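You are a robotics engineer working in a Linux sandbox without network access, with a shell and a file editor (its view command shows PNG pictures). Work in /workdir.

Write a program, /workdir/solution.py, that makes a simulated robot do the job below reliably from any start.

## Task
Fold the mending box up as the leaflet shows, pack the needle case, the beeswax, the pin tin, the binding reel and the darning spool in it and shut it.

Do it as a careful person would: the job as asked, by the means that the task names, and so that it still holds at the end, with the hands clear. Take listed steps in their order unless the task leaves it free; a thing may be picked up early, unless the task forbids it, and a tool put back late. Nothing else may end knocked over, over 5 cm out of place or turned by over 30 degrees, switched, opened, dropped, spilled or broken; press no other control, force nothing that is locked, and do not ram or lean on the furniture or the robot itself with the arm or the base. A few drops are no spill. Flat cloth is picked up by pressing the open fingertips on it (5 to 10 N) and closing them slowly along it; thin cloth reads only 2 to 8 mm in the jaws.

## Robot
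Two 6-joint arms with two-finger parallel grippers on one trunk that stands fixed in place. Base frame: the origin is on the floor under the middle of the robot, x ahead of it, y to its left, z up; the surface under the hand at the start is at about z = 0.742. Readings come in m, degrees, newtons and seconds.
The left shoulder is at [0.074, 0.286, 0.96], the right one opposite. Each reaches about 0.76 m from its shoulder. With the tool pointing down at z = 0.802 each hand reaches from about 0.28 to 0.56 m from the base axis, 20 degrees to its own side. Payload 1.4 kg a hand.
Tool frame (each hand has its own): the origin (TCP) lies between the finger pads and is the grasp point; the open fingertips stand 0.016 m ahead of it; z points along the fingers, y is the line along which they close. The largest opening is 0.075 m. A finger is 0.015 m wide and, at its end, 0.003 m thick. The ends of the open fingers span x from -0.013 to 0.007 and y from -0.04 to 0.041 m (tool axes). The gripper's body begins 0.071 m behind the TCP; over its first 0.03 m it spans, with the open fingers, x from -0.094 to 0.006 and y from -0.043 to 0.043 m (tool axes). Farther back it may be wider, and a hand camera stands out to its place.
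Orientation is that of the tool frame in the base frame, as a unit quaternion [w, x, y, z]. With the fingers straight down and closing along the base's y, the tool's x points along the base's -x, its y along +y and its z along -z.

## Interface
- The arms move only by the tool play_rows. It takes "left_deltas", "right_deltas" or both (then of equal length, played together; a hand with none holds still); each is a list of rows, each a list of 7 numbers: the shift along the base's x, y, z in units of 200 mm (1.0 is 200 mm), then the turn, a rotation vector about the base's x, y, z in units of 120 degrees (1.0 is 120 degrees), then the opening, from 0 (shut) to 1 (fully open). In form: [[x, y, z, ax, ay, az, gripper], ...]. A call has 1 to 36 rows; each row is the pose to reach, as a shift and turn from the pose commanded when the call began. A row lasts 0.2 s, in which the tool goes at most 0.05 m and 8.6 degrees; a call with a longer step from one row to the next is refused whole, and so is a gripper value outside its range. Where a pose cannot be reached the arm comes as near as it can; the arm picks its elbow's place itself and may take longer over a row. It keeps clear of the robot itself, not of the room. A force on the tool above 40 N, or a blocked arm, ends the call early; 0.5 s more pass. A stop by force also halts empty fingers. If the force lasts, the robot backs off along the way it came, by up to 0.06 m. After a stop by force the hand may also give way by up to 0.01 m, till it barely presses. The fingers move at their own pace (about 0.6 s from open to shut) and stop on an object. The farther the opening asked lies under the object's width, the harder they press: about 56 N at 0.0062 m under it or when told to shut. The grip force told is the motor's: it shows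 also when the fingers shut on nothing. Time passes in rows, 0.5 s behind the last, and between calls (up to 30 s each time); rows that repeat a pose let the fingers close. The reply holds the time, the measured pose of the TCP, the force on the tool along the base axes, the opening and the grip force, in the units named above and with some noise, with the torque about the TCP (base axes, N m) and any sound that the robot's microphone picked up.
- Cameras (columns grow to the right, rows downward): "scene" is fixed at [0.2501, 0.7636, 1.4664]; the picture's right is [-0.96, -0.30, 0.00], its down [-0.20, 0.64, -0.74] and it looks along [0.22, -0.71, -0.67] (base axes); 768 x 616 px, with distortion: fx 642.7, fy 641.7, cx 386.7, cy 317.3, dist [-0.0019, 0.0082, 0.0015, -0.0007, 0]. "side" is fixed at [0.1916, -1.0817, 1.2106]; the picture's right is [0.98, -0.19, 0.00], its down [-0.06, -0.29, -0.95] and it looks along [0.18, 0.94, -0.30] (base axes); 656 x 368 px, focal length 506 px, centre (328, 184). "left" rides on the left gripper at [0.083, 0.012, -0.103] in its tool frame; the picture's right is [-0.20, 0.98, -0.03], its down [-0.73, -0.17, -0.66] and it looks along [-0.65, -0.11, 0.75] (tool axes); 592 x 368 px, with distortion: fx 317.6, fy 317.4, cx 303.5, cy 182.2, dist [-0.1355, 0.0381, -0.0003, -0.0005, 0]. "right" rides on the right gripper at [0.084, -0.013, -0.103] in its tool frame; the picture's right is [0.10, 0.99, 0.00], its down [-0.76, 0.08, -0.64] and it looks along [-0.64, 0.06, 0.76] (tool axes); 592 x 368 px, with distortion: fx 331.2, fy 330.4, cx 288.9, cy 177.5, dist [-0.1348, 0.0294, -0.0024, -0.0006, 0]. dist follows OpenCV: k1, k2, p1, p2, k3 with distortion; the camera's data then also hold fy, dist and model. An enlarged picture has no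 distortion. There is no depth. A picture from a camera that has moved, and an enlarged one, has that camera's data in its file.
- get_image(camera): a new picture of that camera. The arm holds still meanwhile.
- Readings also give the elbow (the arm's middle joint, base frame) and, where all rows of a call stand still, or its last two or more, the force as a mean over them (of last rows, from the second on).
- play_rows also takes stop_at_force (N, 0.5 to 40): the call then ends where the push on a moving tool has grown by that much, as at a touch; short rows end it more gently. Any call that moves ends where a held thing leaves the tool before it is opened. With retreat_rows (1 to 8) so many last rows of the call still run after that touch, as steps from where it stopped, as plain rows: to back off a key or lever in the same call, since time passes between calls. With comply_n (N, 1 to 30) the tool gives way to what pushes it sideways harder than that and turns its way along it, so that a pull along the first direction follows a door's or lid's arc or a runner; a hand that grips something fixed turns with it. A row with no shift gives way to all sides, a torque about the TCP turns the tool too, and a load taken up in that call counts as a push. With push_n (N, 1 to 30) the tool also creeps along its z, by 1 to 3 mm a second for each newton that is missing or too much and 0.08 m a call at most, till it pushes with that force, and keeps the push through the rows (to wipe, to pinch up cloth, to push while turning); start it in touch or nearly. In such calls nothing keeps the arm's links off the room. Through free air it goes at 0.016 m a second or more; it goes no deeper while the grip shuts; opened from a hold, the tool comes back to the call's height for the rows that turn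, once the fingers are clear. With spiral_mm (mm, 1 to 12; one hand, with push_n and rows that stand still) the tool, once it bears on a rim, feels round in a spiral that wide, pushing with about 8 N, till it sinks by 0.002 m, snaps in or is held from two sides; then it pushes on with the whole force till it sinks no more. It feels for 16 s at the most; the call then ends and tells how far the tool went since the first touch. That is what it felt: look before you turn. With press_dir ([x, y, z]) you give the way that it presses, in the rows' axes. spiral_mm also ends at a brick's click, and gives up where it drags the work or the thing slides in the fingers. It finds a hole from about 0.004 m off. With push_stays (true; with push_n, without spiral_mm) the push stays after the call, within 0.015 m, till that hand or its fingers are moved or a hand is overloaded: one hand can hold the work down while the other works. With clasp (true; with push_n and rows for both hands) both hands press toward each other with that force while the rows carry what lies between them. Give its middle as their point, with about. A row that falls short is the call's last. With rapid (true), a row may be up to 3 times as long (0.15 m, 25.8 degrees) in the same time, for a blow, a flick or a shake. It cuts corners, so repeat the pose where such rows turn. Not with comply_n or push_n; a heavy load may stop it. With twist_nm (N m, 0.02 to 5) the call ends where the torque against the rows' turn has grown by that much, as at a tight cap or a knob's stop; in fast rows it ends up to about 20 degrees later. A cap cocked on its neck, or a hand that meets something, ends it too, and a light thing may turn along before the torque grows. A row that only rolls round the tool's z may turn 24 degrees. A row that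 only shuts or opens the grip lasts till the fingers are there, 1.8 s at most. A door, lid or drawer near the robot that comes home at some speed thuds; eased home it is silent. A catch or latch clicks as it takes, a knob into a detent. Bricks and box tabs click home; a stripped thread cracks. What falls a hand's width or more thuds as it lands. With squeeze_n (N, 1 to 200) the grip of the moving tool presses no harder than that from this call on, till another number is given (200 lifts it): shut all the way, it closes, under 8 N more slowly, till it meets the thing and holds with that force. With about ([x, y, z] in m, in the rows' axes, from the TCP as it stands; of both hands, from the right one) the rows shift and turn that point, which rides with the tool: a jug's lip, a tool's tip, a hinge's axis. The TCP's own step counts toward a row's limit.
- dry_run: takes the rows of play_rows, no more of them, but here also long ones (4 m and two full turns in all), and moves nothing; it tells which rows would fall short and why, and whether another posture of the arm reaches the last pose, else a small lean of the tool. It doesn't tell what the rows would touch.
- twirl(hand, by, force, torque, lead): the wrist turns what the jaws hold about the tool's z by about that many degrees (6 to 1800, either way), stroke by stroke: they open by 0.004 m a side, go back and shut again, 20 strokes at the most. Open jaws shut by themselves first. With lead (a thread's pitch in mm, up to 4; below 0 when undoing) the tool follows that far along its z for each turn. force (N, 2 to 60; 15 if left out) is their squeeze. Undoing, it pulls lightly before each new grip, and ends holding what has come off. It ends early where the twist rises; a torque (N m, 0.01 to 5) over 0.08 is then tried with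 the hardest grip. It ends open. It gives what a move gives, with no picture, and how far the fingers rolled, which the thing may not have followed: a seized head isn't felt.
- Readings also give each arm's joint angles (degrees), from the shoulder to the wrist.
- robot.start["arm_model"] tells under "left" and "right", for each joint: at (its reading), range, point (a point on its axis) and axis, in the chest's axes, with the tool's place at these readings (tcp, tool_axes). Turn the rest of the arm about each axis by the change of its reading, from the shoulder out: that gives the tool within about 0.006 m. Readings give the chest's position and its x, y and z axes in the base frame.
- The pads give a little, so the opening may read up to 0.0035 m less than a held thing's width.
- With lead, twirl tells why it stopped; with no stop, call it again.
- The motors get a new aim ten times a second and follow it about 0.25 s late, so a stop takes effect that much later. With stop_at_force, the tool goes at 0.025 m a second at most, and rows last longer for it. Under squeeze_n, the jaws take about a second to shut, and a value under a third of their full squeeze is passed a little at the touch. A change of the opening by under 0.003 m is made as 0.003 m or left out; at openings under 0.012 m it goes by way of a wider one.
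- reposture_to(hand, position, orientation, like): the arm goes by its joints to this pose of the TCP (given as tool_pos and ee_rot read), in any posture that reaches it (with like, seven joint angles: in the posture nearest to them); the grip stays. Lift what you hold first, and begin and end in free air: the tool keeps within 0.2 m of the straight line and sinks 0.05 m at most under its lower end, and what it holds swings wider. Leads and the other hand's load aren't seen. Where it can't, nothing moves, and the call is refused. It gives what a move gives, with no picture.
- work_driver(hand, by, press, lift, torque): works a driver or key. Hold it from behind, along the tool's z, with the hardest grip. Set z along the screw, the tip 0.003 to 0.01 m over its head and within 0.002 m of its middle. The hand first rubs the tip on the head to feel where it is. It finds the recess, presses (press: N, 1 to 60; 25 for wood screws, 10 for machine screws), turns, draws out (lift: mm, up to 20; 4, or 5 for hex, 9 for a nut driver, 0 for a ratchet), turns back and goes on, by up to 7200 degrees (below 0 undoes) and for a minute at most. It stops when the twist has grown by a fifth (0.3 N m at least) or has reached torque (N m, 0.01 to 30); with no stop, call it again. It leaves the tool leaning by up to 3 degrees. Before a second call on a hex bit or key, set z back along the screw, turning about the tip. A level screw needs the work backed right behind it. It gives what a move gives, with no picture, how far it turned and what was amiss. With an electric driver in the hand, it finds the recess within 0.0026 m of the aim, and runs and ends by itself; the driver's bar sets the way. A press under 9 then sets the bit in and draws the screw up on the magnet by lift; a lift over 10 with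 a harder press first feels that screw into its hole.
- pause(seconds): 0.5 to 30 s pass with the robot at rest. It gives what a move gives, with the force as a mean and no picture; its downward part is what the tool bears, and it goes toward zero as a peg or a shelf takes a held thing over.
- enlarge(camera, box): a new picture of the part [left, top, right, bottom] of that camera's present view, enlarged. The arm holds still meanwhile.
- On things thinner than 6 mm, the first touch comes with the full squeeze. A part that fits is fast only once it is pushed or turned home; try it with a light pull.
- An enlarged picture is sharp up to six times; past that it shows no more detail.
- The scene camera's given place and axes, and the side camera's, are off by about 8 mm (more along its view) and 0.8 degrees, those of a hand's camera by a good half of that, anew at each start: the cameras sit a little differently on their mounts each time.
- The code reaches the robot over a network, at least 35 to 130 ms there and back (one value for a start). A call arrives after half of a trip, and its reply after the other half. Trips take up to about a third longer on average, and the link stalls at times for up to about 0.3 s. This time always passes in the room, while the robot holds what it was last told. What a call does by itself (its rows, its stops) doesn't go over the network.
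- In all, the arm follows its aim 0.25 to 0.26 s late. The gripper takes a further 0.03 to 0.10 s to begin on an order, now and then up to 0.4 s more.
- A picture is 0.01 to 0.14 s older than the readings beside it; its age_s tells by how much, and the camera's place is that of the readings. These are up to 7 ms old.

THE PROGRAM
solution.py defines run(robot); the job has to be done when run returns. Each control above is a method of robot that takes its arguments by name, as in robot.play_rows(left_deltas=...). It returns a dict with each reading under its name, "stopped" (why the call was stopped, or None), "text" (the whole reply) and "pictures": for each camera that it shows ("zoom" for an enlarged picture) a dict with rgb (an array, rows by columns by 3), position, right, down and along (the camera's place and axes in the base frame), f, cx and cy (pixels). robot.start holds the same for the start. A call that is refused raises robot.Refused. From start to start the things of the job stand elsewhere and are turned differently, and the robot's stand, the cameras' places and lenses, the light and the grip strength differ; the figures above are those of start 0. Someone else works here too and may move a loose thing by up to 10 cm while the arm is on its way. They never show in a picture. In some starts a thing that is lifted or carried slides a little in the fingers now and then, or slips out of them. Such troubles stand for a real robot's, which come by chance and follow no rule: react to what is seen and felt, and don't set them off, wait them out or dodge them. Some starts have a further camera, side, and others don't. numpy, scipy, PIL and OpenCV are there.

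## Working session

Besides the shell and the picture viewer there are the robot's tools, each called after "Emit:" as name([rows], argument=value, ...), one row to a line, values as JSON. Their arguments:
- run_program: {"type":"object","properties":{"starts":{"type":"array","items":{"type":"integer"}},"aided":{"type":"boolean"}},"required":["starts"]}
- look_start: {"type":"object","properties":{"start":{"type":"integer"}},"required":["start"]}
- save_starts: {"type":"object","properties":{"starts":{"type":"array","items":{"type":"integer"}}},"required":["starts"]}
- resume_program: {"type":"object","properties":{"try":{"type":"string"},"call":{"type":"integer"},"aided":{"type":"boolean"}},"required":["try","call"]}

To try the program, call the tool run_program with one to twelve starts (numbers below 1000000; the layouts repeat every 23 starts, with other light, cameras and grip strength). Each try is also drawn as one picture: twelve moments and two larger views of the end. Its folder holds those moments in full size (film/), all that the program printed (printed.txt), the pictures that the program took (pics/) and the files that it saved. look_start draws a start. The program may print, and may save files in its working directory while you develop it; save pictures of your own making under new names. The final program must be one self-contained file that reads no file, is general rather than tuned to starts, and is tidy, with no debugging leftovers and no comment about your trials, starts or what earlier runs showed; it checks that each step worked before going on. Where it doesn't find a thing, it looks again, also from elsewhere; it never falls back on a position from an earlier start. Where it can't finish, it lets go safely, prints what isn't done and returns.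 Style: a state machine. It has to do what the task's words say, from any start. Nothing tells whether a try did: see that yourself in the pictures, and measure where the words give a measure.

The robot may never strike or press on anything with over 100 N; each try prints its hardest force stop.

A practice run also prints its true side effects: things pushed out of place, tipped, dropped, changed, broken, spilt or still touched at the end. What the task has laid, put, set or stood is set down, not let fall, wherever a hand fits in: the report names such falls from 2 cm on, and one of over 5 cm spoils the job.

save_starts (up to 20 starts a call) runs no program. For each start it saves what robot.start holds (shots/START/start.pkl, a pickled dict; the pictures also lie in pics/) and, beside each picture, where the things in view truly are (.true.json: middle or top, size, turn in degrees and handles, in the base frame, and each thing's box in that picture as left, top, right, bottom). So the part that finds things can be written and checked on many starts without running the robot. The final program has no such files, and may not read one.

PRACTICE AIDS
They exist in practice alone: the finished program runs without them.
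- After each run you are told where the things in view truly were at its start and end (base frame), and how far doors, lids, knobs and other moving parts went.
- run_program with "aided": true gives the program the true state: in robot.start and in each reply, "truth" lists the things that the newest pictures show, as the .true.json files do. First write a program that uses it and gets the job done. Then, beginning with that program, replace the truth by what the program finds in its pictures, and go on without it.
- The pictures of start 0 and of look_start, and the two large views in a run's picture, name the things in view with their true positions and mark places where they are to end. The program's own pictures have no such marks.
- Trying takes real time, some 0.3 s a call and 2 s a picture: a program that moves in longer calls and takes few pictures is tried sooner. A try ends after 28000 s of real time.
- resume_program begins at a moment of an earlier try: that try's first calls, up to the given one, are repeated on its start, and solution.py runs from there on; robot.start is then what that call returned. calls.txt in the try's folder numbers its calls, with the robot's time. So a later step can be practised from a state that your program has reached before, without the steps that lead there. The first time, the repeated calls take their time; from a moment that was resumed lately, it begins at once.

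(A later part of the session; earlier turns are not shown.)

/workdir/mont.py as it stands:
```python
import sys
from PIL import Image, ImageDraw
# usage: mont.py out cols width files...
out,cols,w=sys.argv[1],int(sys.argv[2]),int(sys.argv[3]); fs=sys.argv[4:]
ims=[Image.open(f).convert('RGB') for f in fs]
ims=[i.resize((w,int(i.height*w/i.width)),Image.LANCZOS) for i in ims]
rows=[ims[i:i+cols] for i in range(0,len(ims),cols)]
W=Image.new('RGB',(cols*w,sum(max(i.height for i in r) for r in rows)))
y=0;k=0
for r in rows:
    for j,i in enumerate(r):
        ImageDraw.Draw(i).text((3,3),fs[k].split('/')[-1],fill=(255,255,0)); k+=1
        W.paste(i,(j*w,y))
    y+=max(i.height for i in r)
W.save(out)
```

```bash
cd /workdir && ls && wc -l src/*.py && cat build.sh last.sh
```

```text
__pycache__
ba.py
build.sh
dev.py
flat.py
kfit.py
kfit2.py
kfit3.py
kp.py
last.sh
mont.py
pics
plot.py
rect.py
runs
shots
solution.py
src
start0
t1.py
t2.py
top.py
tr.py
  227 src/arm.py
   55 src/arm0.py
   81 src/base.py
  207 src/bench.py
  115 src/carton.py
   59 src/debug.py
   26 src/e.py
  145 src/track.py
   43 src/vision.py
   34 src/x.py
  992 total
#!/bin/bash
# build.sh mod1 mod2 ... : dev build
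cd /workdir/src; cat base.py carton.py vision.py track.py arm.py bench.py debug.py $(for m in "$@"; do echo $m.py; done) > ../solution.py; python3 -m py_compile ../solution.py
#!/bin/bash
# last.sh [n pics] [cols] [width]: log of newest run and montage of its last pictures
d=runs/$(ls runs | tail -1); echo $d; cut -c1-220 $d/log.txt | tail -${LINES_:-60}; tail -5 $d/printed.txt
[ -n "$1" ] && python3 mont.py pics/m.png ${2:-3} ${3:-480} $(ls $d/pics/*.png | tail -$1)
```

```bash
cd /workdir && cat src/base.py src/carton.py src/vision.py src/track.py
```

```text
import math
import numpy as np
import cv2
from scipy.optimize import least_squares
from scipy.spatial.distance import cdist
from scipy.spatial.transform import Rotation as Rot

DEG = math.pi / 180
MM = 0.001
UP = np.array([0.0, 0.0, 1.0])


def vec(*a):
    return np.array(a, float)


def unit(v):
    v = np.asarray(v, float)
    return v / np.linalg.norm(v)


def rot(v):
    """Rotation matrix of a rotation vector."""
    return cv2.Rodrigues(np.asarray(v, float))[0]


def rotvec(R):
    return Rot.from_matrix(R).as_rotvec()


def pose(R=None, p=(0, 0, 0)):
    T = np.eye(4)
    if R is not None:
        T[:3, :3] = R
    T[:3, 3] = p
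    return T


def inv(T):
    return pose(T[:3, :3].T, -T[:3, :3].T @ T[:3, 3])


def apply(T, P):
    return np.asarray(P, float) @ T[:3, :3].T + T[:3, 3]


def turn_about(point, axis, angle):
    R = rot(np.asarray(axis, float) * angle)
    return pose(R, point - R @ point)


def blend(A, B, t):
    return pose(rot(rotvec(B[:3, :3] @ A[:3, :3].T) * t) @ A[:3, :3], A[:3, 3] + t * (B[:3, 3] - A[:3, 3]))


def apart(A, B):
    """Distance and angle between two poses."""
    return np.linalg.norm(A[:3, 3] - B[:3, 3]), np.linalg.norm(rotvec(B[:3, :3] @ A[:3, :3].T))


def shifted(T, d):
    return pose(T[:3, :3], T[:3, 3] + np.asarray(d, float))


def aimed(z, x):
    """Tool orientation with the fingers along z and the camera side as near to x as can be."""
    z, x = unit(z), np.asarray(x, float)
    x = unit(x - z * (z @ x))
    return np.column_stack([x, np.cross(z, x), z])


def heading(T):
    return math.atan2(T[1, 0], T[0, 0])


def wrap(angle):
    return (angle + math.pi) % (2 * math.pi) - math.pi


class Stuck(Exception):
    """A step cannot be carried out as things stand."""


# ---------------------------------------------------------------------------------------------
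# The carton: rigid panels on creases. Flat coordinates in mm: x to the right, y toward the lid.
# ---------------------------------------------------------------------------------------------

THICK = 3 * MM
HALF_W, HALF_D, WALL = 91.5, 76.55, 43.3
PANELS = {}


def add_panel(name, parent, hinge, away, outline, creases):
    """`creases` numbers the sides of the outline that are folds rather than cuts."""
    PANELS[name] = dict(parent=parent, hinge=vec(*hinge, 0) * MM, axis=np.cross(vec(*away, 0), UP),
                        outline=np.array(outline, float) * MM, creases=creases)


def add_pair(name, parent, hinge, away, outline, creases):
    for side, m in (('L', vec(-1, 1)), ('R', vec(1, 1))):
        add_panel(name + side, parent if parent in PANELS else parent + side, hinge * m, away * m, outline * m, creases)


def mirrored(*half):
    return list(half) + [(-x, y) for x, y in reversed(half)]


add_panel('floor', None, (0, 0), (0, 1), mirrored((91.5, -76.55), (91.5, 76.55)), (0, 1, 2, 3))
add_pair('side', 'floor', (91.5, 0), (1, 0), [(91.5, -73.2), (134.9, -73.2), (134.9, 73.2), (91.5, 73.2)], (0, 2, 3))
add_pair('ear', 'side', (114, -73.2), (0, -1), [(94.8, -73.2), (94.8, -130), (123, -130), (133, -109.8), (133, -73.2)], (4,))
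add_pair('rear', 'side', (114, 73.2), (0, 1), [(133, 73.2), (133, 103.5), (123, 124), (95, 124), (95, 73.2)], (4,))
add_panel('front', 'floor', (0, -76.55), (0, -1), mirrored((93.1, -119.8), (93.1, -76.55)), (1, 3))
add_panel('top', 'front', (0, -119.8), (0, -1), mirrored((89.3, -126.5), (89.3, -119.8)), (1, 3))
add_panel('inner', 'top', (0, -126.5), (0, -1),
          mirrored((32.7, -168.4), (35.2, -171.4), (65.6, -171.4), (68.1, -168.4), (85.8, -168.4), (89.3, -126.5)), (5,))
add_panel('back', 'floor', (0, 76.55), (0, 1), mirrored((91.9, 76.55), (91.9, 119.7)), (1, 3))
add_panel('lid', 'back', (0, 119.7), (0, 1), mirrored((88.4, 119.7), (88.4, 263.2)), (0, 1, 2, 3))
add_pair('wing', 'lid', (87, 191), (1, 0), [(88.4, 126.3), (95.3, 128.3), (101.1, 132.3), (108.2, 140), (115.4, 150.9),
                                            (122.3, 164.9), (122.3, 243), (88.4, 256.2)], (7,))
add_panel('flap', 'lid', (0, 263.2), (0, 1), mirrored((82.8, 263.2), (70.6, 298.4)), (3,))
SLOT = np.array([(32.2, -72.9), (32.2, -68.4), (68.6, -68.4), (68.6, -72.9)]) * MM
NAMES = list(PANELS)


def cut_points(spacing=4 * MM):
    """Points along all cut edges, with their outward normals and their panel's number."""
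    found = []
    loops = [(i, p['outline'], p['creases'], 1) for i, p in enumerate(PANELS.values())]
    for index, outline, creases, outward in loops + [(0, SLOT * (m, 1), (), -1) for m in (1, -1)]:
        sense = outward * np.sign(cv2.contourArea(outline.astype(np.float32), True))
        for k, (a, b) in enumerate(zip(outline, np.roll(outline, -1, 0))):
            length = np.linalg.norm(b - a)
            if k not in creases and length > 6 * MM:
                t = (b - a) / length
                for s in np.linspace(2.5 * MM, length - 2.5 * MM, int(length / spacing)):
                    found.append([*(a + s * t), 0, sense * t[1], -sense * t[0], 0, index])
    found = np.array(found)
    return found[:, :3], found[:, 3:6], found[:, 6].astype(int)


CUT_AT, CUT_OUT, CUT_OF = cut_points()


def within(polygon, P):
    a, b = polygon, np.roll(polygon, -1, 0)
    x, y = P[:, :1], P[:, 1:2]
    spans = (a[:, 1] > y) != (b[:, 1] > y)
    return (spans & (x < a[:, 0] + (y - a[:, 1]) * (b[:, 0] - a[:, 0]) / (b[:, 1] - a[:, 1] + 1e-12))).sum(1) % 2 == 1


class Carton:
    """The pose of the floor's middle, and each crease's angle in degrees."""

    def __init__(self, T, angles=None):
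        self.T = T
        self.angles = dict.fromkeys(NAMES[1:], 0.0)
        self.angles.update(angles or {})
        frames = {'floor': T}
        for name in NAMES[1:]:
            p = PANELS[name]
            frames[name] = frames[p['parent']] @ turn_about(p['hinge'], p['axis'], self.angles[name] * DEG)
        self.frame = frames
        self.stack = np.array(list(frames.values()))

    def __getitem__(self, name):
        return self.angles[name]

    def bent(self, **angles):
        return Carton(self.T, {**self.angles, **angles})

    def placed(self, T):
        return Carton(T, self.angles)

    def at(self, x, y, z=0.0, panel='floor'):
        return apply(self.frame[panel], vec(x, y, z) * MM)

    def along(self, x, y, z=0.0, panel='floor'):
        return self.frame[panel][:3, :3] @ vec(x, y, z)

    def carry(self, index, flat):
        """Where flat points on the numbered panels are."""
        F = self.stack[index]
        return np.einsum('nij,nj->ni', F[:, :3, :3], flat) + F[:, :3, 3]

    def hides(self, eye, P, own):
        """Which points lie behind another panel than their own."""
        hidden = np.zeros(len(P), bool)
        for i, panel in enumerate(PANELS.values()):
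            back = inv(self.stack[i])
            e, Q = apply(back, eye), apply(back, P)
            face = np.sign(e[2]) * THICK / 2
            k = np.where(((Q[:, 2] - face) * np.sign(e[2]) < -0.6 * MM) & (own != i))[0]
            if len(k):
                hit = Q[k] + (e - Q[k]) * ((face - Q[k, 2]) / (e[2] - Q[k, 2]))[:, None]
                hidden[k] |= within(panel['outline'], hit)
        return hidden


class View:
    """A picture with its lens and the camera's pose (x right, y down, z along)."""

    def __init__(self, pic):
        self.rgb = np.asarray(pic['rgb'])
        self.h, self.w = self.rgb.shape[:2]
        axes = np.column_stack([pic['right'], pic['down'], pic['along']])
        self.T = pose(Rot.from_matrix(axes).as_matrix(), pic['position'])
        self.f = vec(pic['f'], pic.get('fy', pic['f']))
        self.c = vec(pic['cx'], pic['cy']) - 0.5
        self.dist = np.array(pic.get('dist', np.zeros(5)), float)

    def project(self, P, T=None):
        """Pixels of points; nan for those outside the lens's field."""
        T = self.T if T is None else T
        Q = (np.asarray(P, float) - T[:3, 3]) @ T[:3, :3]
        z = np.where(Q[..., 2] > 0.01, Q[..., 2], np.nan)
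        x, y = Q[..., 0] / z, Q[..., 1] / z
        k1, k2, p1, p2, k3 = self.dist
        r = x * x + y * y
        g = np.where(r < 2.5, 1 + r * (k1 + r * (k2 + r * k3)), np.nan)
        u = x * g + 2 * p1 * x * y + p2 * (r + 2 * x * x)
        v = y * g + p1 * (r + 2 * y * y) + 2 * p2 * x * y
        return np.stack([u, v], -1) * self.f + self.c

    def rays(self, U):
        K = np.array([[self.f[0], 0, self.c[0]], [0, self.f[1], self.c[1]], [0, 0, 1]])
        xy = cv2.undistortPoints(np.asarray(U, float).reshape(-1, 1, 2), K, self.dist).reshape(-1, 2)
        return np.c_[xy, np.ones(len(xy))] @ self.T[:3, :3].T

    def inside(self, U, margin=3):
        return (U[..., 0] > margin) & (U[..., 0] < self.w - 1 - margin) & (U[..., 1] > margin) & (U[..., 1] < self.h - 1 - margin)


def sample(image, U):
    """Bilinear values of an image at pixels of any shape; 0 outside."""
    flat = np.nan_to_num(U.reshape(-1, 2), nan=-9).astype(np.float32)
    n = len(flat)
    flat = np.vstack([flat, np.zeros((1024 - n % 1024, 2), np.float32)]).reshape(-1, 1024, 2)
    out = cv2.remap(image, flat, None, cv2.INTER_LINEAR)
    return out.reshape((-1,) + image.shape[2:])[:n].reshape(U.shape[:-1] + image.shape[2:])


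class Shot(View):
    """A view made ready for finding the carton's edges. `slack` is the doubt in its pose (rad, m)."""

    def __init__(self, pic, T=None, balls=None, slack=(0.1 * DEG, 0.5 * MM)):
        super().__init__(pic)
        self.T = self.T if T is None else T
        self.balls, self.slack = balls, np.repeat(slack, 3)
        self.colour = cv2.GaussianBlur(self.rgb.astype(np.float32), (0, 0), 0.8)
        self.pale = self.colour @ np.float32([0, 0.3, 0.7])
        bright = self.colour.max(2)
        dark = (bright < 0.36 * np.percentile(bright, 90)).astype(np.uint8)
        size = max(9, int(self.f[0] / 160) | 1)
        self.dark = cv2.dilate(cv2.erode(dark, np.ones((size + 6, size + 6))), np.ones((size + 18, size + 18)))

    def behind_robot(self, P, eye):
        if self.balls is None:
            return np.zeros(len(P), bool)
        centre, radius = self.balls[:, :3] - eye, self.balls[:, 3] + 3 * MM
        keep = np.linalg.norm(centre, axis=1) > radius + 0.02
        centre, radius = centre[keep], radius[keep]
        far = np.linalg.norm(P - eye, axis=1, keepdims=True)
        t = (P - eye) / far @ centre.T
        return (((centre ** 2).sum(1) - t ** 2 < radius ** 2) & (t > 0) & (t < far + radius)).any(1)

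    def edges(self, box, T, panels):
        """The cut edges in sight: panel numbers, flat points, pixels, outward normals, and whether it must get darker outward."""
        eye = T[:3, 3]
        k = np.where(np.isin(CUT_OF, [NAMES.index(name) for name in panels]))[0]
        index, R = CUT_OF[k], box.stack[CUT_OF[k], :3, :3]
        toward = eye - box.carry(index, CUT_AT[k])
        toward /= np.linalg.norm(toward, axis=1, keepdims=True)
        facing = (toward * R[:, :, 2]).sum(1)
        flat = CUT_AT[k] + np.sign(facing)[:, None] * UP * THICK / 2
        P, out = box.carry(index, flat), np.einsum('nij,nj->ni', R, CUT_OUT[k])
        U = self.project(P, T)
        t = self.project(P + np.cross(R[:, :, 2], out) * MM, T) - U
        length = np.linalg.norm(t, axis=1)
        n = t[:, ::-1] * (1, -1) / (length[:, None] + 1e-9)
        n *= np.sign((n * (self.project(P + out * MM, T) - U)).sum(1))[:, None]
        darker = ((toward * out).sum(1) > 0.25) | (P[:, 2] < box.T[2, 3] + 5 * MM)
        ok = self.inside(U, 6) & (sample(self.dark, U) == 0) & (length > 0.25 * MM * self.f[0] / np.linalg.norm(P - eye, axis=1))
        ok[ok] = ~box.hides(eye, P[ok], index[ok]) & ~self.behind_robot(P[ok], eye)
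        return index[ok], flat[ok], U[ok], n[ok], darker[ok]

    def contrast(self, U, n, darker, offsets):
        """The step in colour across an edge, at each offset along its normal, and the brightness there."""
        steps = np.r_[offsets[0] - 0.5, offsets, offsets[-1] + 0.5]
        C = sample(self.colour, U[:, None] + n[:, None] * steps[None, :, None])
        D = C[:, :-2] - C[:, 2:]
        D = np.where(darker[:, None], D @ vec(0, 0.3, 0.7), np.abs(D).max(2))
        D[(C[:, :-2].min(2) == 0) | (C[:, 2:].min(2) == 0)] = 0
        return D, C[:, 1:-1].mean(2) + 20

    def match(self, box, T, panels, radius):
        """For each edge point in sight the nearest strong edge of the picture."""
        index, flat, U, n, darker = self.edges(box, T, panels)
        s = np.arange(-radius, radius + 0.1, 0.5)
        D, level = self.contrast(U, n, darker, s)
        i, j = np.arange(len(U)), np.clip((np.sqrt(np.maximum(D, 0)) * (1 - 0.5 * (s / radius) ** 2)).argmax(1), 1, len(s) - 2)
        for _ in range(3):
            j = np.clip(j + np.stack([D[i, j - 1], D[i, j] + 1e-6, D[i, j + 1]]).argmax(0) - 1, 1, len(s) - 2)
        a, b, c = D[i, j - 1], D[i, j], D[i, j + 1]
        offset = s[j] + 0.5 * np.clip(0.5 * (a - c) / np.minimum(a - 2 * b + c, -1e-6), -1, 1)
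        return dict(index=index, flat=flat, pixel=U + n * offset[:, None], normal=n, strong=b > 0.025 * level[i, j])

    def misses(self, box, T, found):
        return np.nan_to_num(((self.project(box.carry(found['index'], found['flat']), T) - found['pixel']) * found['normal']).sum(1), nan=9)

    def swing_onto(self, box, span):
        """The turn of the camera, within `span` degrees, that best lays the flat blank on the picture."""
        b = cv2.GaussianBlur(np.log(self.pale + 12), (0, 0), 3)
        G = np.dstack([cv2.Sobel(b, -1, 1, 0), cv2.Sobel(b, -1, 0, 1)]) / 8
        G = (G / (np.linalg.norm(G, axis=2, keepdims=True) + 0.02) * (1 - self.dark[..., None])).astype(np.float32)
        index, flat, _, n, _ = self.edges(box, self.T, NAMES)
        P, n = box.carry(index, flat)[::2], n[::2]
        turns = np.mgrid[-span:span + 0.1:0.8, -span:span + 0.1:0.8, -span:span + 0.1:2].reshape(3, -1).T
        R = Rot.from_rotvec(turns * DEG).as_matrix()
        score = -(sample(G, self.project(apply(inv(self.T), P) @ R, np.eye(4))) * n).sum((1, 2))
        return self.T @ pose(R[score.argmax()])


def fit(box, shots, panels=NAMES, place=(0, 0, 0, 0, 0, 0), creases=None, radii=(8, 5, 3, 2)):
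    """Fit the carton to its edges in the shots.

    `place` is the doubt in its pose (turns, then shifts, in its own axes) and `creases` that in each free angle.
    Returns the carton, the cameras' poses, and for each shot the edges that were looked for, marked 'good' where met.
    """
    creases = creases or {}
    spread = np.r_[place, list(creases.values()), np.concatenate([shot.slack for shot in shots])]
    own = 6 + len(creases)

    def carton(x):
        x = x * spread
        return Carton(box.T @ pose(rot(x[:3]), x[3:6]), {**box.angles, **{c: box[c] + d for c, d in zip(creases, x[6:own])}})

    def cameras(x):
        return [shot.T @ pose(rot(c[:3]), c[3:]) for shot, c in zip(shots, (x * spread)[own:].reshape(-1, 6))]

    def misses(model, poses):
        return np.concatenate([shot.misses(model, T, f) for shot, T, f in zip(shots, poses, found)])

    x, free = np.zeros(len(spread)), np.where(spread > 0)[0]
    for radius in radii:
        model, poses = carton(x), cameras(x)
        found = [shot.match(model, T, panels, radius) for shot, T in zip(shots, poses)]
        strong = np.concatenate([f['strong'] for f in found])
        r = misses(model, poses)
        nudged = [(k, x + 1e-3 * np.eye(len(x))[k]) for k in free]
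        J = np.array([(misses(carton(y), poses) if k < own else misses(model, cameras(y))) - r for k, y in nudged]).T / 1e-3
        step = np.zeros(len(free))
        for scale in (radius, radius / 2, radius / 4, radius / 4):
            w = strong / (1 + ((r + J @ step) / scale) ** 2) / max(1.0, radius / 3) ** 2
            step = -np.linalg.solve(J.T @ (J * w[:, None]) + np.eye(len(free)), J.T @ (w * r) + x[free])
        x[free] += step
    model, poses = carton(x), cameras(x)
    for shot, T, f in zip(shots, poses, found):
        f['good'] = f['strong'] & (np.abs(shot.misses(model, T, f)) < 1.2)
    return model, poses, found


def share(found):
    """How many of the edge points were met, and what part of all they are."""
    good = np.concatenate([f['good'] for f in found])
    return good.sum(), good.sum() / max(len(good), 1)


def search_blank(shot, height, cell=3 * MM):
    """The flat blank's pose on a level plane, searched for over the whole table."""
    Y, X = np.meshgrid(np.arange(-0.6, 0.9, cell), np.arange(-0.1, 1.1, cell))
    U = shot.project(np.stack([X, Y, np.full_like(X, height)], -1))
    b = cv2.GaussianBlur(np.log(sample(shot.pale, U) + 12), (0, 0), 1.5)
    G = np.dstack([cv2.Sobel(b, -1, 0, 1), cv2.Sobel(b, -1, 1, 0)]) / 8
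    G = G / (np.linalg.norm(G, axis=2, keepdims=True) + 0.015) * (shot.inside(U, 8) & (sample(shot.dark, U) == 0))[..., None]
    spectrum, best = np.fft.rfft2(G, axes=(0, 1)), (-np.inf, None)
    for yaw in np.arange(-180, 180, 2) * DEG:
        R, pattern = rot(UP * yaw), np.zeros(G.shape)
        ij = np.round(CUT_AT @ R.T / cell).astype(int)
        pattern[ij[:, 0], ij[:, 1]] = -(CUT_OUT @ R.T)[:, :2]
        score = np.fft.irfft2((spectrum * np.conj(np.fft.rfft2(pattern, axes=(0, 1)))).sum(2), X.shape)
        k = np.unravel_index(score.argmax(), X.shape)
        if score[k] > best[0]:
            best = score[k], Carton(pose(R, (X[k], Y[k], height)))
    return best[1]
```

```bash
cd /workdir && cat src/arm.py
```

```text
# ---------------------------------------------------------------------------------------------
# The arms
# ---------------------------------------------------------------------------------------------

OPEN = 0.075
TIP = vec(0, 0, 0.016)
JOINTS = [0, 1, 3, 4, 5, 6]
FRICTION = vec(0.13, 0.22, 0.22, 0.15, 0.15, 0.18) * DEG
STIFFNESS = vec(80, 80, 80, 10, 10, 10)
# What calibration finds: joint zeros, mount tilt, mount shift, camera turn, camera shift, wrist give.
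ERROR_USUAL = np.r_[np.zeros(6), 0, -1.2 * DEG, np.zeros(9), 0.4 * DEG]
ERROR_SPREAD = np.r_[vec(1.5, 1.5, 1.2, 2.5, 2.5, 3, 0.3, 0.4) * DEG, [0.015] * 3, [0.4 * DEG] * 3, [0.005] * 3, 0.15 * DEG]


def tip_at(R, tip):
    """Tool pose with the point between the fingertips at `tip`."""
    return pose(R, np.asarray(tip, float) - R @ TIP)


class Arm:
    """One arm: its joints, the errors of its readings, and what it was last told."""

    def __init__(self, side, start):
        model, chest = start['arm_model'][side], np.array(start['chest position'])
        self.side = side
        self.at = np.array(model['at'])[JOINTS] * DEG
        self.low, self.high = (np.array(model['range'])[JOINTS] + (1.5, -1.5)).T * DEG
        self.low[2] = 27 * DEG
        self.point = np.array(model['point'])[JOINTS] + chest
        self.axis = np.array([unit(model['axis'][i]) for i in JOINTS])
        self.tool = pose(Rot.from_matrix(np.array(model['tool_axes']).T).as_matrix(), np.array(model['tcp']) + chest)
        self.errors = ERROR_USUAL.copy()
        self.read(start)
        self.mount = inv(self.reading) @ View(start['pictures'][side]).T
        self.gap = min(self.width, OPEN)
        self.restart()

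    def read(self, reply):
        if self.side + '_tool_pos' in reply:
            w, x, y, z = reply[self.side + '_ee_rot']
            self.reading = pose(Rot.from_quat([x, y, z, w]).as_matrix(), reply[self.side + '_tool_pos'])
            self.q = self.solve(self.reading, np.array(reply[self.side + '_joint angles'])[JOINTS] * DEG, True)[0]
            self.force = np.array(reply.get(self.side + '_mean force', reply[self.side + '_contact_force']))
            self.width = reply[self.side + '_grip_width']

    def restart(self):
        """Take the present reading as what was last commanded."""
        self.command, self.goal = self.reading.copy(), self.q.copy()
        self.slip, self.bias, self.push = np.zeros(6), np.zeros(3), np.zeros(3)

    def chain(self, q):
        """Tool pose, and a point and the axis of each joint, of the ideal arm."""
        T, points, axes = np.eye(4), [], []
        for p, a, d in zip(self.point, self.axis, q - self.at):
            points.append(T[:3, :3] @ p + T[:3, 3])
            axes.append(T[:3, :3] @ a)
            T = T @ turn_about(p, a, d)
        return T @ self.tool, np.array(points), np.array(axes)

    def true_chain(self, q, errors=None):
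        """The same for the real arm, at joint readings q."""
        e = self.errors if errors is None else errors
        pitch, swing = q[1] + q[2] + q[3], q[4] - math.pi / 2
        load = vec(0, 0, 0, 1.3 * math.sin(pitch), -0.55 * math.sin(swing) * -math.cos(pitch), 0)
        T, points, axes = self.chain(q + e[:6] + e[17] * load + 0.08 * DEG * np.tanh(load / 0.05))
        M = shifted(turn_about(self.point[0], vec(e[6], e[7], 0), 1), e[8:11])
        return M @ T, apply(M, points), axes @ M[:3, :3].T

    def camera(self, q, errors=None):
        e = self.errors if errors is None else errors
        return self.true_chain(q, e)[0] @ self.mount @ pose(rot(e[11:14]), e[14:17])

    @property
    def T(self):
        return self.true_chain(self.q)[0]

    @property
    def aim(self):
        return self.true_chain(self.goal)[0]

    @property
    def tip(self):
        return apply(self.T, TIP)

    def lean(self, q, push):
        """How far each joint must be sent beyond q for the fingertips to push with this force."""
        T, points, axes = self.chain(q)
        return np.cross(axes, apply(T, TIP) - points) @ push / STIFFNESS

    def solve(self, T, q, ideal=False):
        """Joint readings near q for a tool pose, and whether they reach it."""
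        last = 9.0
        for _ in range(30):
            now, points, axes = self.chain(q) if ideal else self.true_chain(q)
            e = np.r_[T[:3, 3] - now[:3, 3], 0.2 * cv2.Rodrigues(T[:3, :3] @ now[:3, :3].T)[0].ravel()]
            size = np.linalg.norm(e)
            if size < 3e-5 or abs(last - size) < 2e-6:
                break
            J = np.vstack([np.cross(axes, now[:3, 3] - points).T, 0.2 * axes.T])
            dq = J.T @ np.linalg.solve(J @ J.T + 1e-5 * np.eye(6), e)
            q, last = q + dq * min(1.0, 0.5 / np.abs(dq).max()), size
            if not ideal:
                q = np.clip(q, self.low, self.high)
        return q, size < 2e-4

    def reach(self, T):
        """Joint readings for a tool pose, or None."""
        wrist = apply(T, [-0.0445, 0, -0.17]) - self.point[0]
        q = vec(math.atan2(wrist[1], wrist[0]) * self.axis[0, 2], 45 * DEG, 85 * DEG, 45 * DEG, 90 * DEG, 0)
        now, _, axes = self.chain(q)
        tilted = rot(np.cross(now[:3, 2], T[:3, 2])) @ now[:3, 0]
        q[5] = math.atan2(np.cross(tilted, T[:3, 0]) @ T[:3, 2], tilted @ T[:3, 0]) * np.sign(axes[5] @ now[:3, 2])
        q, ok = self.solve(T, np.clip(q, self.low, self.high))
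        return q if ok else None

    def hand_balls(self, gap):
        """Balls (x, y, z, radius; tool frame) that cover the fingers, the gripper and its camera."""
        balls = []
        for back, radius, across in ((2, 2, (4, 0, -5)), (8, 2.5, (4, -3, -10)), (16, 3, (3, -6, -15)), (25, 4, (2, -9, -20)),
                                     (36, 6, (0, -13, -26)), (49, 9, (-3, -18, -33)), (63, 12, (-6, -25, -44)),
                                     (79, 14, (-8, -32, -56, -80))):
            balls += [(x, m * (gap / MM / 2 + radius), 16 - back, radius) for x in across for m in (1, -1)]
        balls += [(x, y, -82, 13) for x in (-6, -31, -57, -82) for y in (-31, 0, 31)]
        balls += [(-44, 0, z, 31) for z in (-112, -140, -168)] + [(-80, 0, -103, 14)]
        lens = self.mount[:3, 3] / MM - 12 * self.mount[:3, 2]
        balls += [(*(lens + t * (vec(-16, 0, -122) - lens)), 18 if t == 0 else 8) for t in np.arange(0, 1, 0.17)]
        return np.array(balls) * MM

    def balls(self, q, gap):
        """Balls that cover the whole arm, in the base frame."""
        T, p, axes = self.true_chain(q)
        hand = self.hand_balls(gap)
        links = [(*(p[j] + t * (p[j + 1] - p[j])), 0.048) for j in (1, 2) for t in np.linspace(0, 1, 6)]
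        forearm_side = 0.05 * np.cross(unit(p[3] - p[2]), axes[2])
        links += [(*(p[2] + t * (p[3] - p[2]) + (1 - t) * forearm_side), 0.04) for t in (0.25, 0.5)]
        outward = unit(p[4] - apply(T, [-0.0445, 0, -0.166]))
        links += [(*(p[4] + 0.02 * outward), 0.038), (*(p[3] + p[4]) / 2, 0.04)]
        return np.vstack([np.c_[apply(T, hand[:, :3]), hand[:, 3]], links])


class Rig:
    """Moves one or both arms along paths of joint readings."""

    def __init__(self, robot):
        self.robot = robot
        self.left, self.right = self.arms = [Arm(side, robot.start) for side in ('left', 'right')]
        self.heard = ''

    def other(self, arm):
        return self.right if arm is self.left else self.left

    def take(self, reply):
        for arm in self.arms:
            arm.read(reply)
        self.heard += ' '.join(line for line in reply['text'].splitlines() if 'sound' in line or 'heard' in line)
        return reply

    def play(self, tracks, speed=0.15, spin=35, **options):
        """tracks: for each arm equally many (joint readings, opening, push); speed in m/s, spin in degrees/s."""
        keys = {arm: np.array([np.r_[key] for key in [(arm.goal, arm.gap, arm.push)] + track]) for arm, track in tracks.items()}
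        spans = []
        for arm, K in keys.items():
            P = [arm.chain(k[:6])[0] for k in K]
            halfway = [arm.chain(k[:6])[0] for k in (K[1:] + K[:-1]) / 2]
            steps = 2.1 * np.array([np.maximum(apart(a, m), apart(m, b)) for a, m, b in zip(P, halfway, P[1:])])
            change = np.abs(np.diff(K, axis=0))
            spans += [steps[:, 0] / speed, steps[:, 1] / DEG / spin, change[:, :6].max(1) / DEG / 45,
                      change[:, 6] / min(0.1, 2 * speed), change[:, 7:].max(1) / 12]
        clock = np.r_[0, np.cumsum(np.max(spans, 0) + 1e-6)]
        times = np.linspace(0, clock[-1], int(clock[-1] / 0.2) + 2)[1:]
        for part in np.array_split(times, (len(times) + 35) // 36):
            rows = {arm.side + '_deltas': self.rows(arm, np.array([np.interp(part, clock, k) for k in K.T]).T) for arm, K in keys.items()}
            reply = self.take(self.robot.play_rows(**rows, **options))
            for arm in keys: REC.append((arm.side, arm.q, arm.solve(arm.command, arm.q, True)[0], arm.force, reply[arm.side + '_ft_torque']))  #D
            if reply['stopped'] or 'out of reach' in reply['text']:
                for arm in keys:
                    arm.restart()
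                raise Stuck('the move was cut short: %s' % (reply['stopped'] or 'out of reach'))

    @staticmethod
    def rows(arm, steps):
        """Rows for play_rows, leading each joint by the angle that friction and the push hold it back."""
        rows, first = [], arm.command
        for step in steps:
            arm.slip = np.clip(arm.slip + (step[:6] - arm.goal) / (0.2 * DEG), -1, 1)
            arm.goal, arm.gap, arm.push = step[:6], step[6], step[7:]
            T = shifted(arm.chain(arm.goal + arm.slip * FRICTION + arm.lean(arm.goal, arm.push))[0], arm.bias)
            far, turn = apart(arm.command, T)
            arm.command = T = blend(arm.command, T, 1 / max(1, far / 0.049, turn / DEG / 8.5))
            row = np.r_[(T[:3, 3] - first[:3, 3]) / 0.2, rotvec(T[:3, :3] @ first[:3, :3].T) / DEG / 120, np.clip(arm.gap / OPEN, 0, 1)]
            rows.append(row.tolist())
        return rows

    def trace(self, paths):
        """Joint tracks for straight moves through (tool pose, opening, push) stations."""
        paths = {arm: [(arm.aim, arm.gap, arm.push)] + list(path) for arm, path in paths.items()}
        tracks = {arm: [(arm.goal,)] for arm in paths}
        for i in range(1, len(next(iter(paths.values())))):
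            far, turn = np.max([apart(path[i - 1][0], path[i][0]) for path in paths.values()], 0)
            count = int(max(far / 0.012, turn / DEG / 5)) + 1
            for arm, path in paths.items():
                (A, a, f), (B, b, g) = path[i - 1], path[i]
                for t in np.arange(1, count + 1) / count:
                    q, ok = arm.solve(blend(A, B, t), tracks[arm][-1][0])
                    if not ok:
                        raise Stuck('the %s hand cannot reach' % arm.side)
                    tracks[arm].append((q, a + t * (b - a), f + t * (g - f)))
        return {arm: track[1:] for arm, track in tracks.items()}

    def follow(self, paths, speed=0.1, **options):
        self.play(self.trace(paths), speed, **options)

    def move(self, arm, *poses, gap=None, push=np.zeros(3), speed=0.1, **options):
        self.follow({arm: [(T, arm.gap if gap is None else gap, push) for T in poses or [arm.aim]]}, speed, **options)

    def settle(self, *arms, within=0.7 * MM):
        """In free air: nudge the hands until they stand where they were sent."""
        for gain in (0.8, 0.7, 0.6, 0.6):
            off = {arm: apply(arm.aim, TIP) - arm.tip for arm in arms}
            off = {arm: d for arm, d in off.items() if np.linalg.norm(d) > within}
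            if not off:
                return
            for arm, d in off.items():
                arm.bias = np.clip(arm.bias + gain * d, -0.015, 0.015)
            self.play({arm: [(arm.goal, arm.gap, arm.push)] for arm in off})
```

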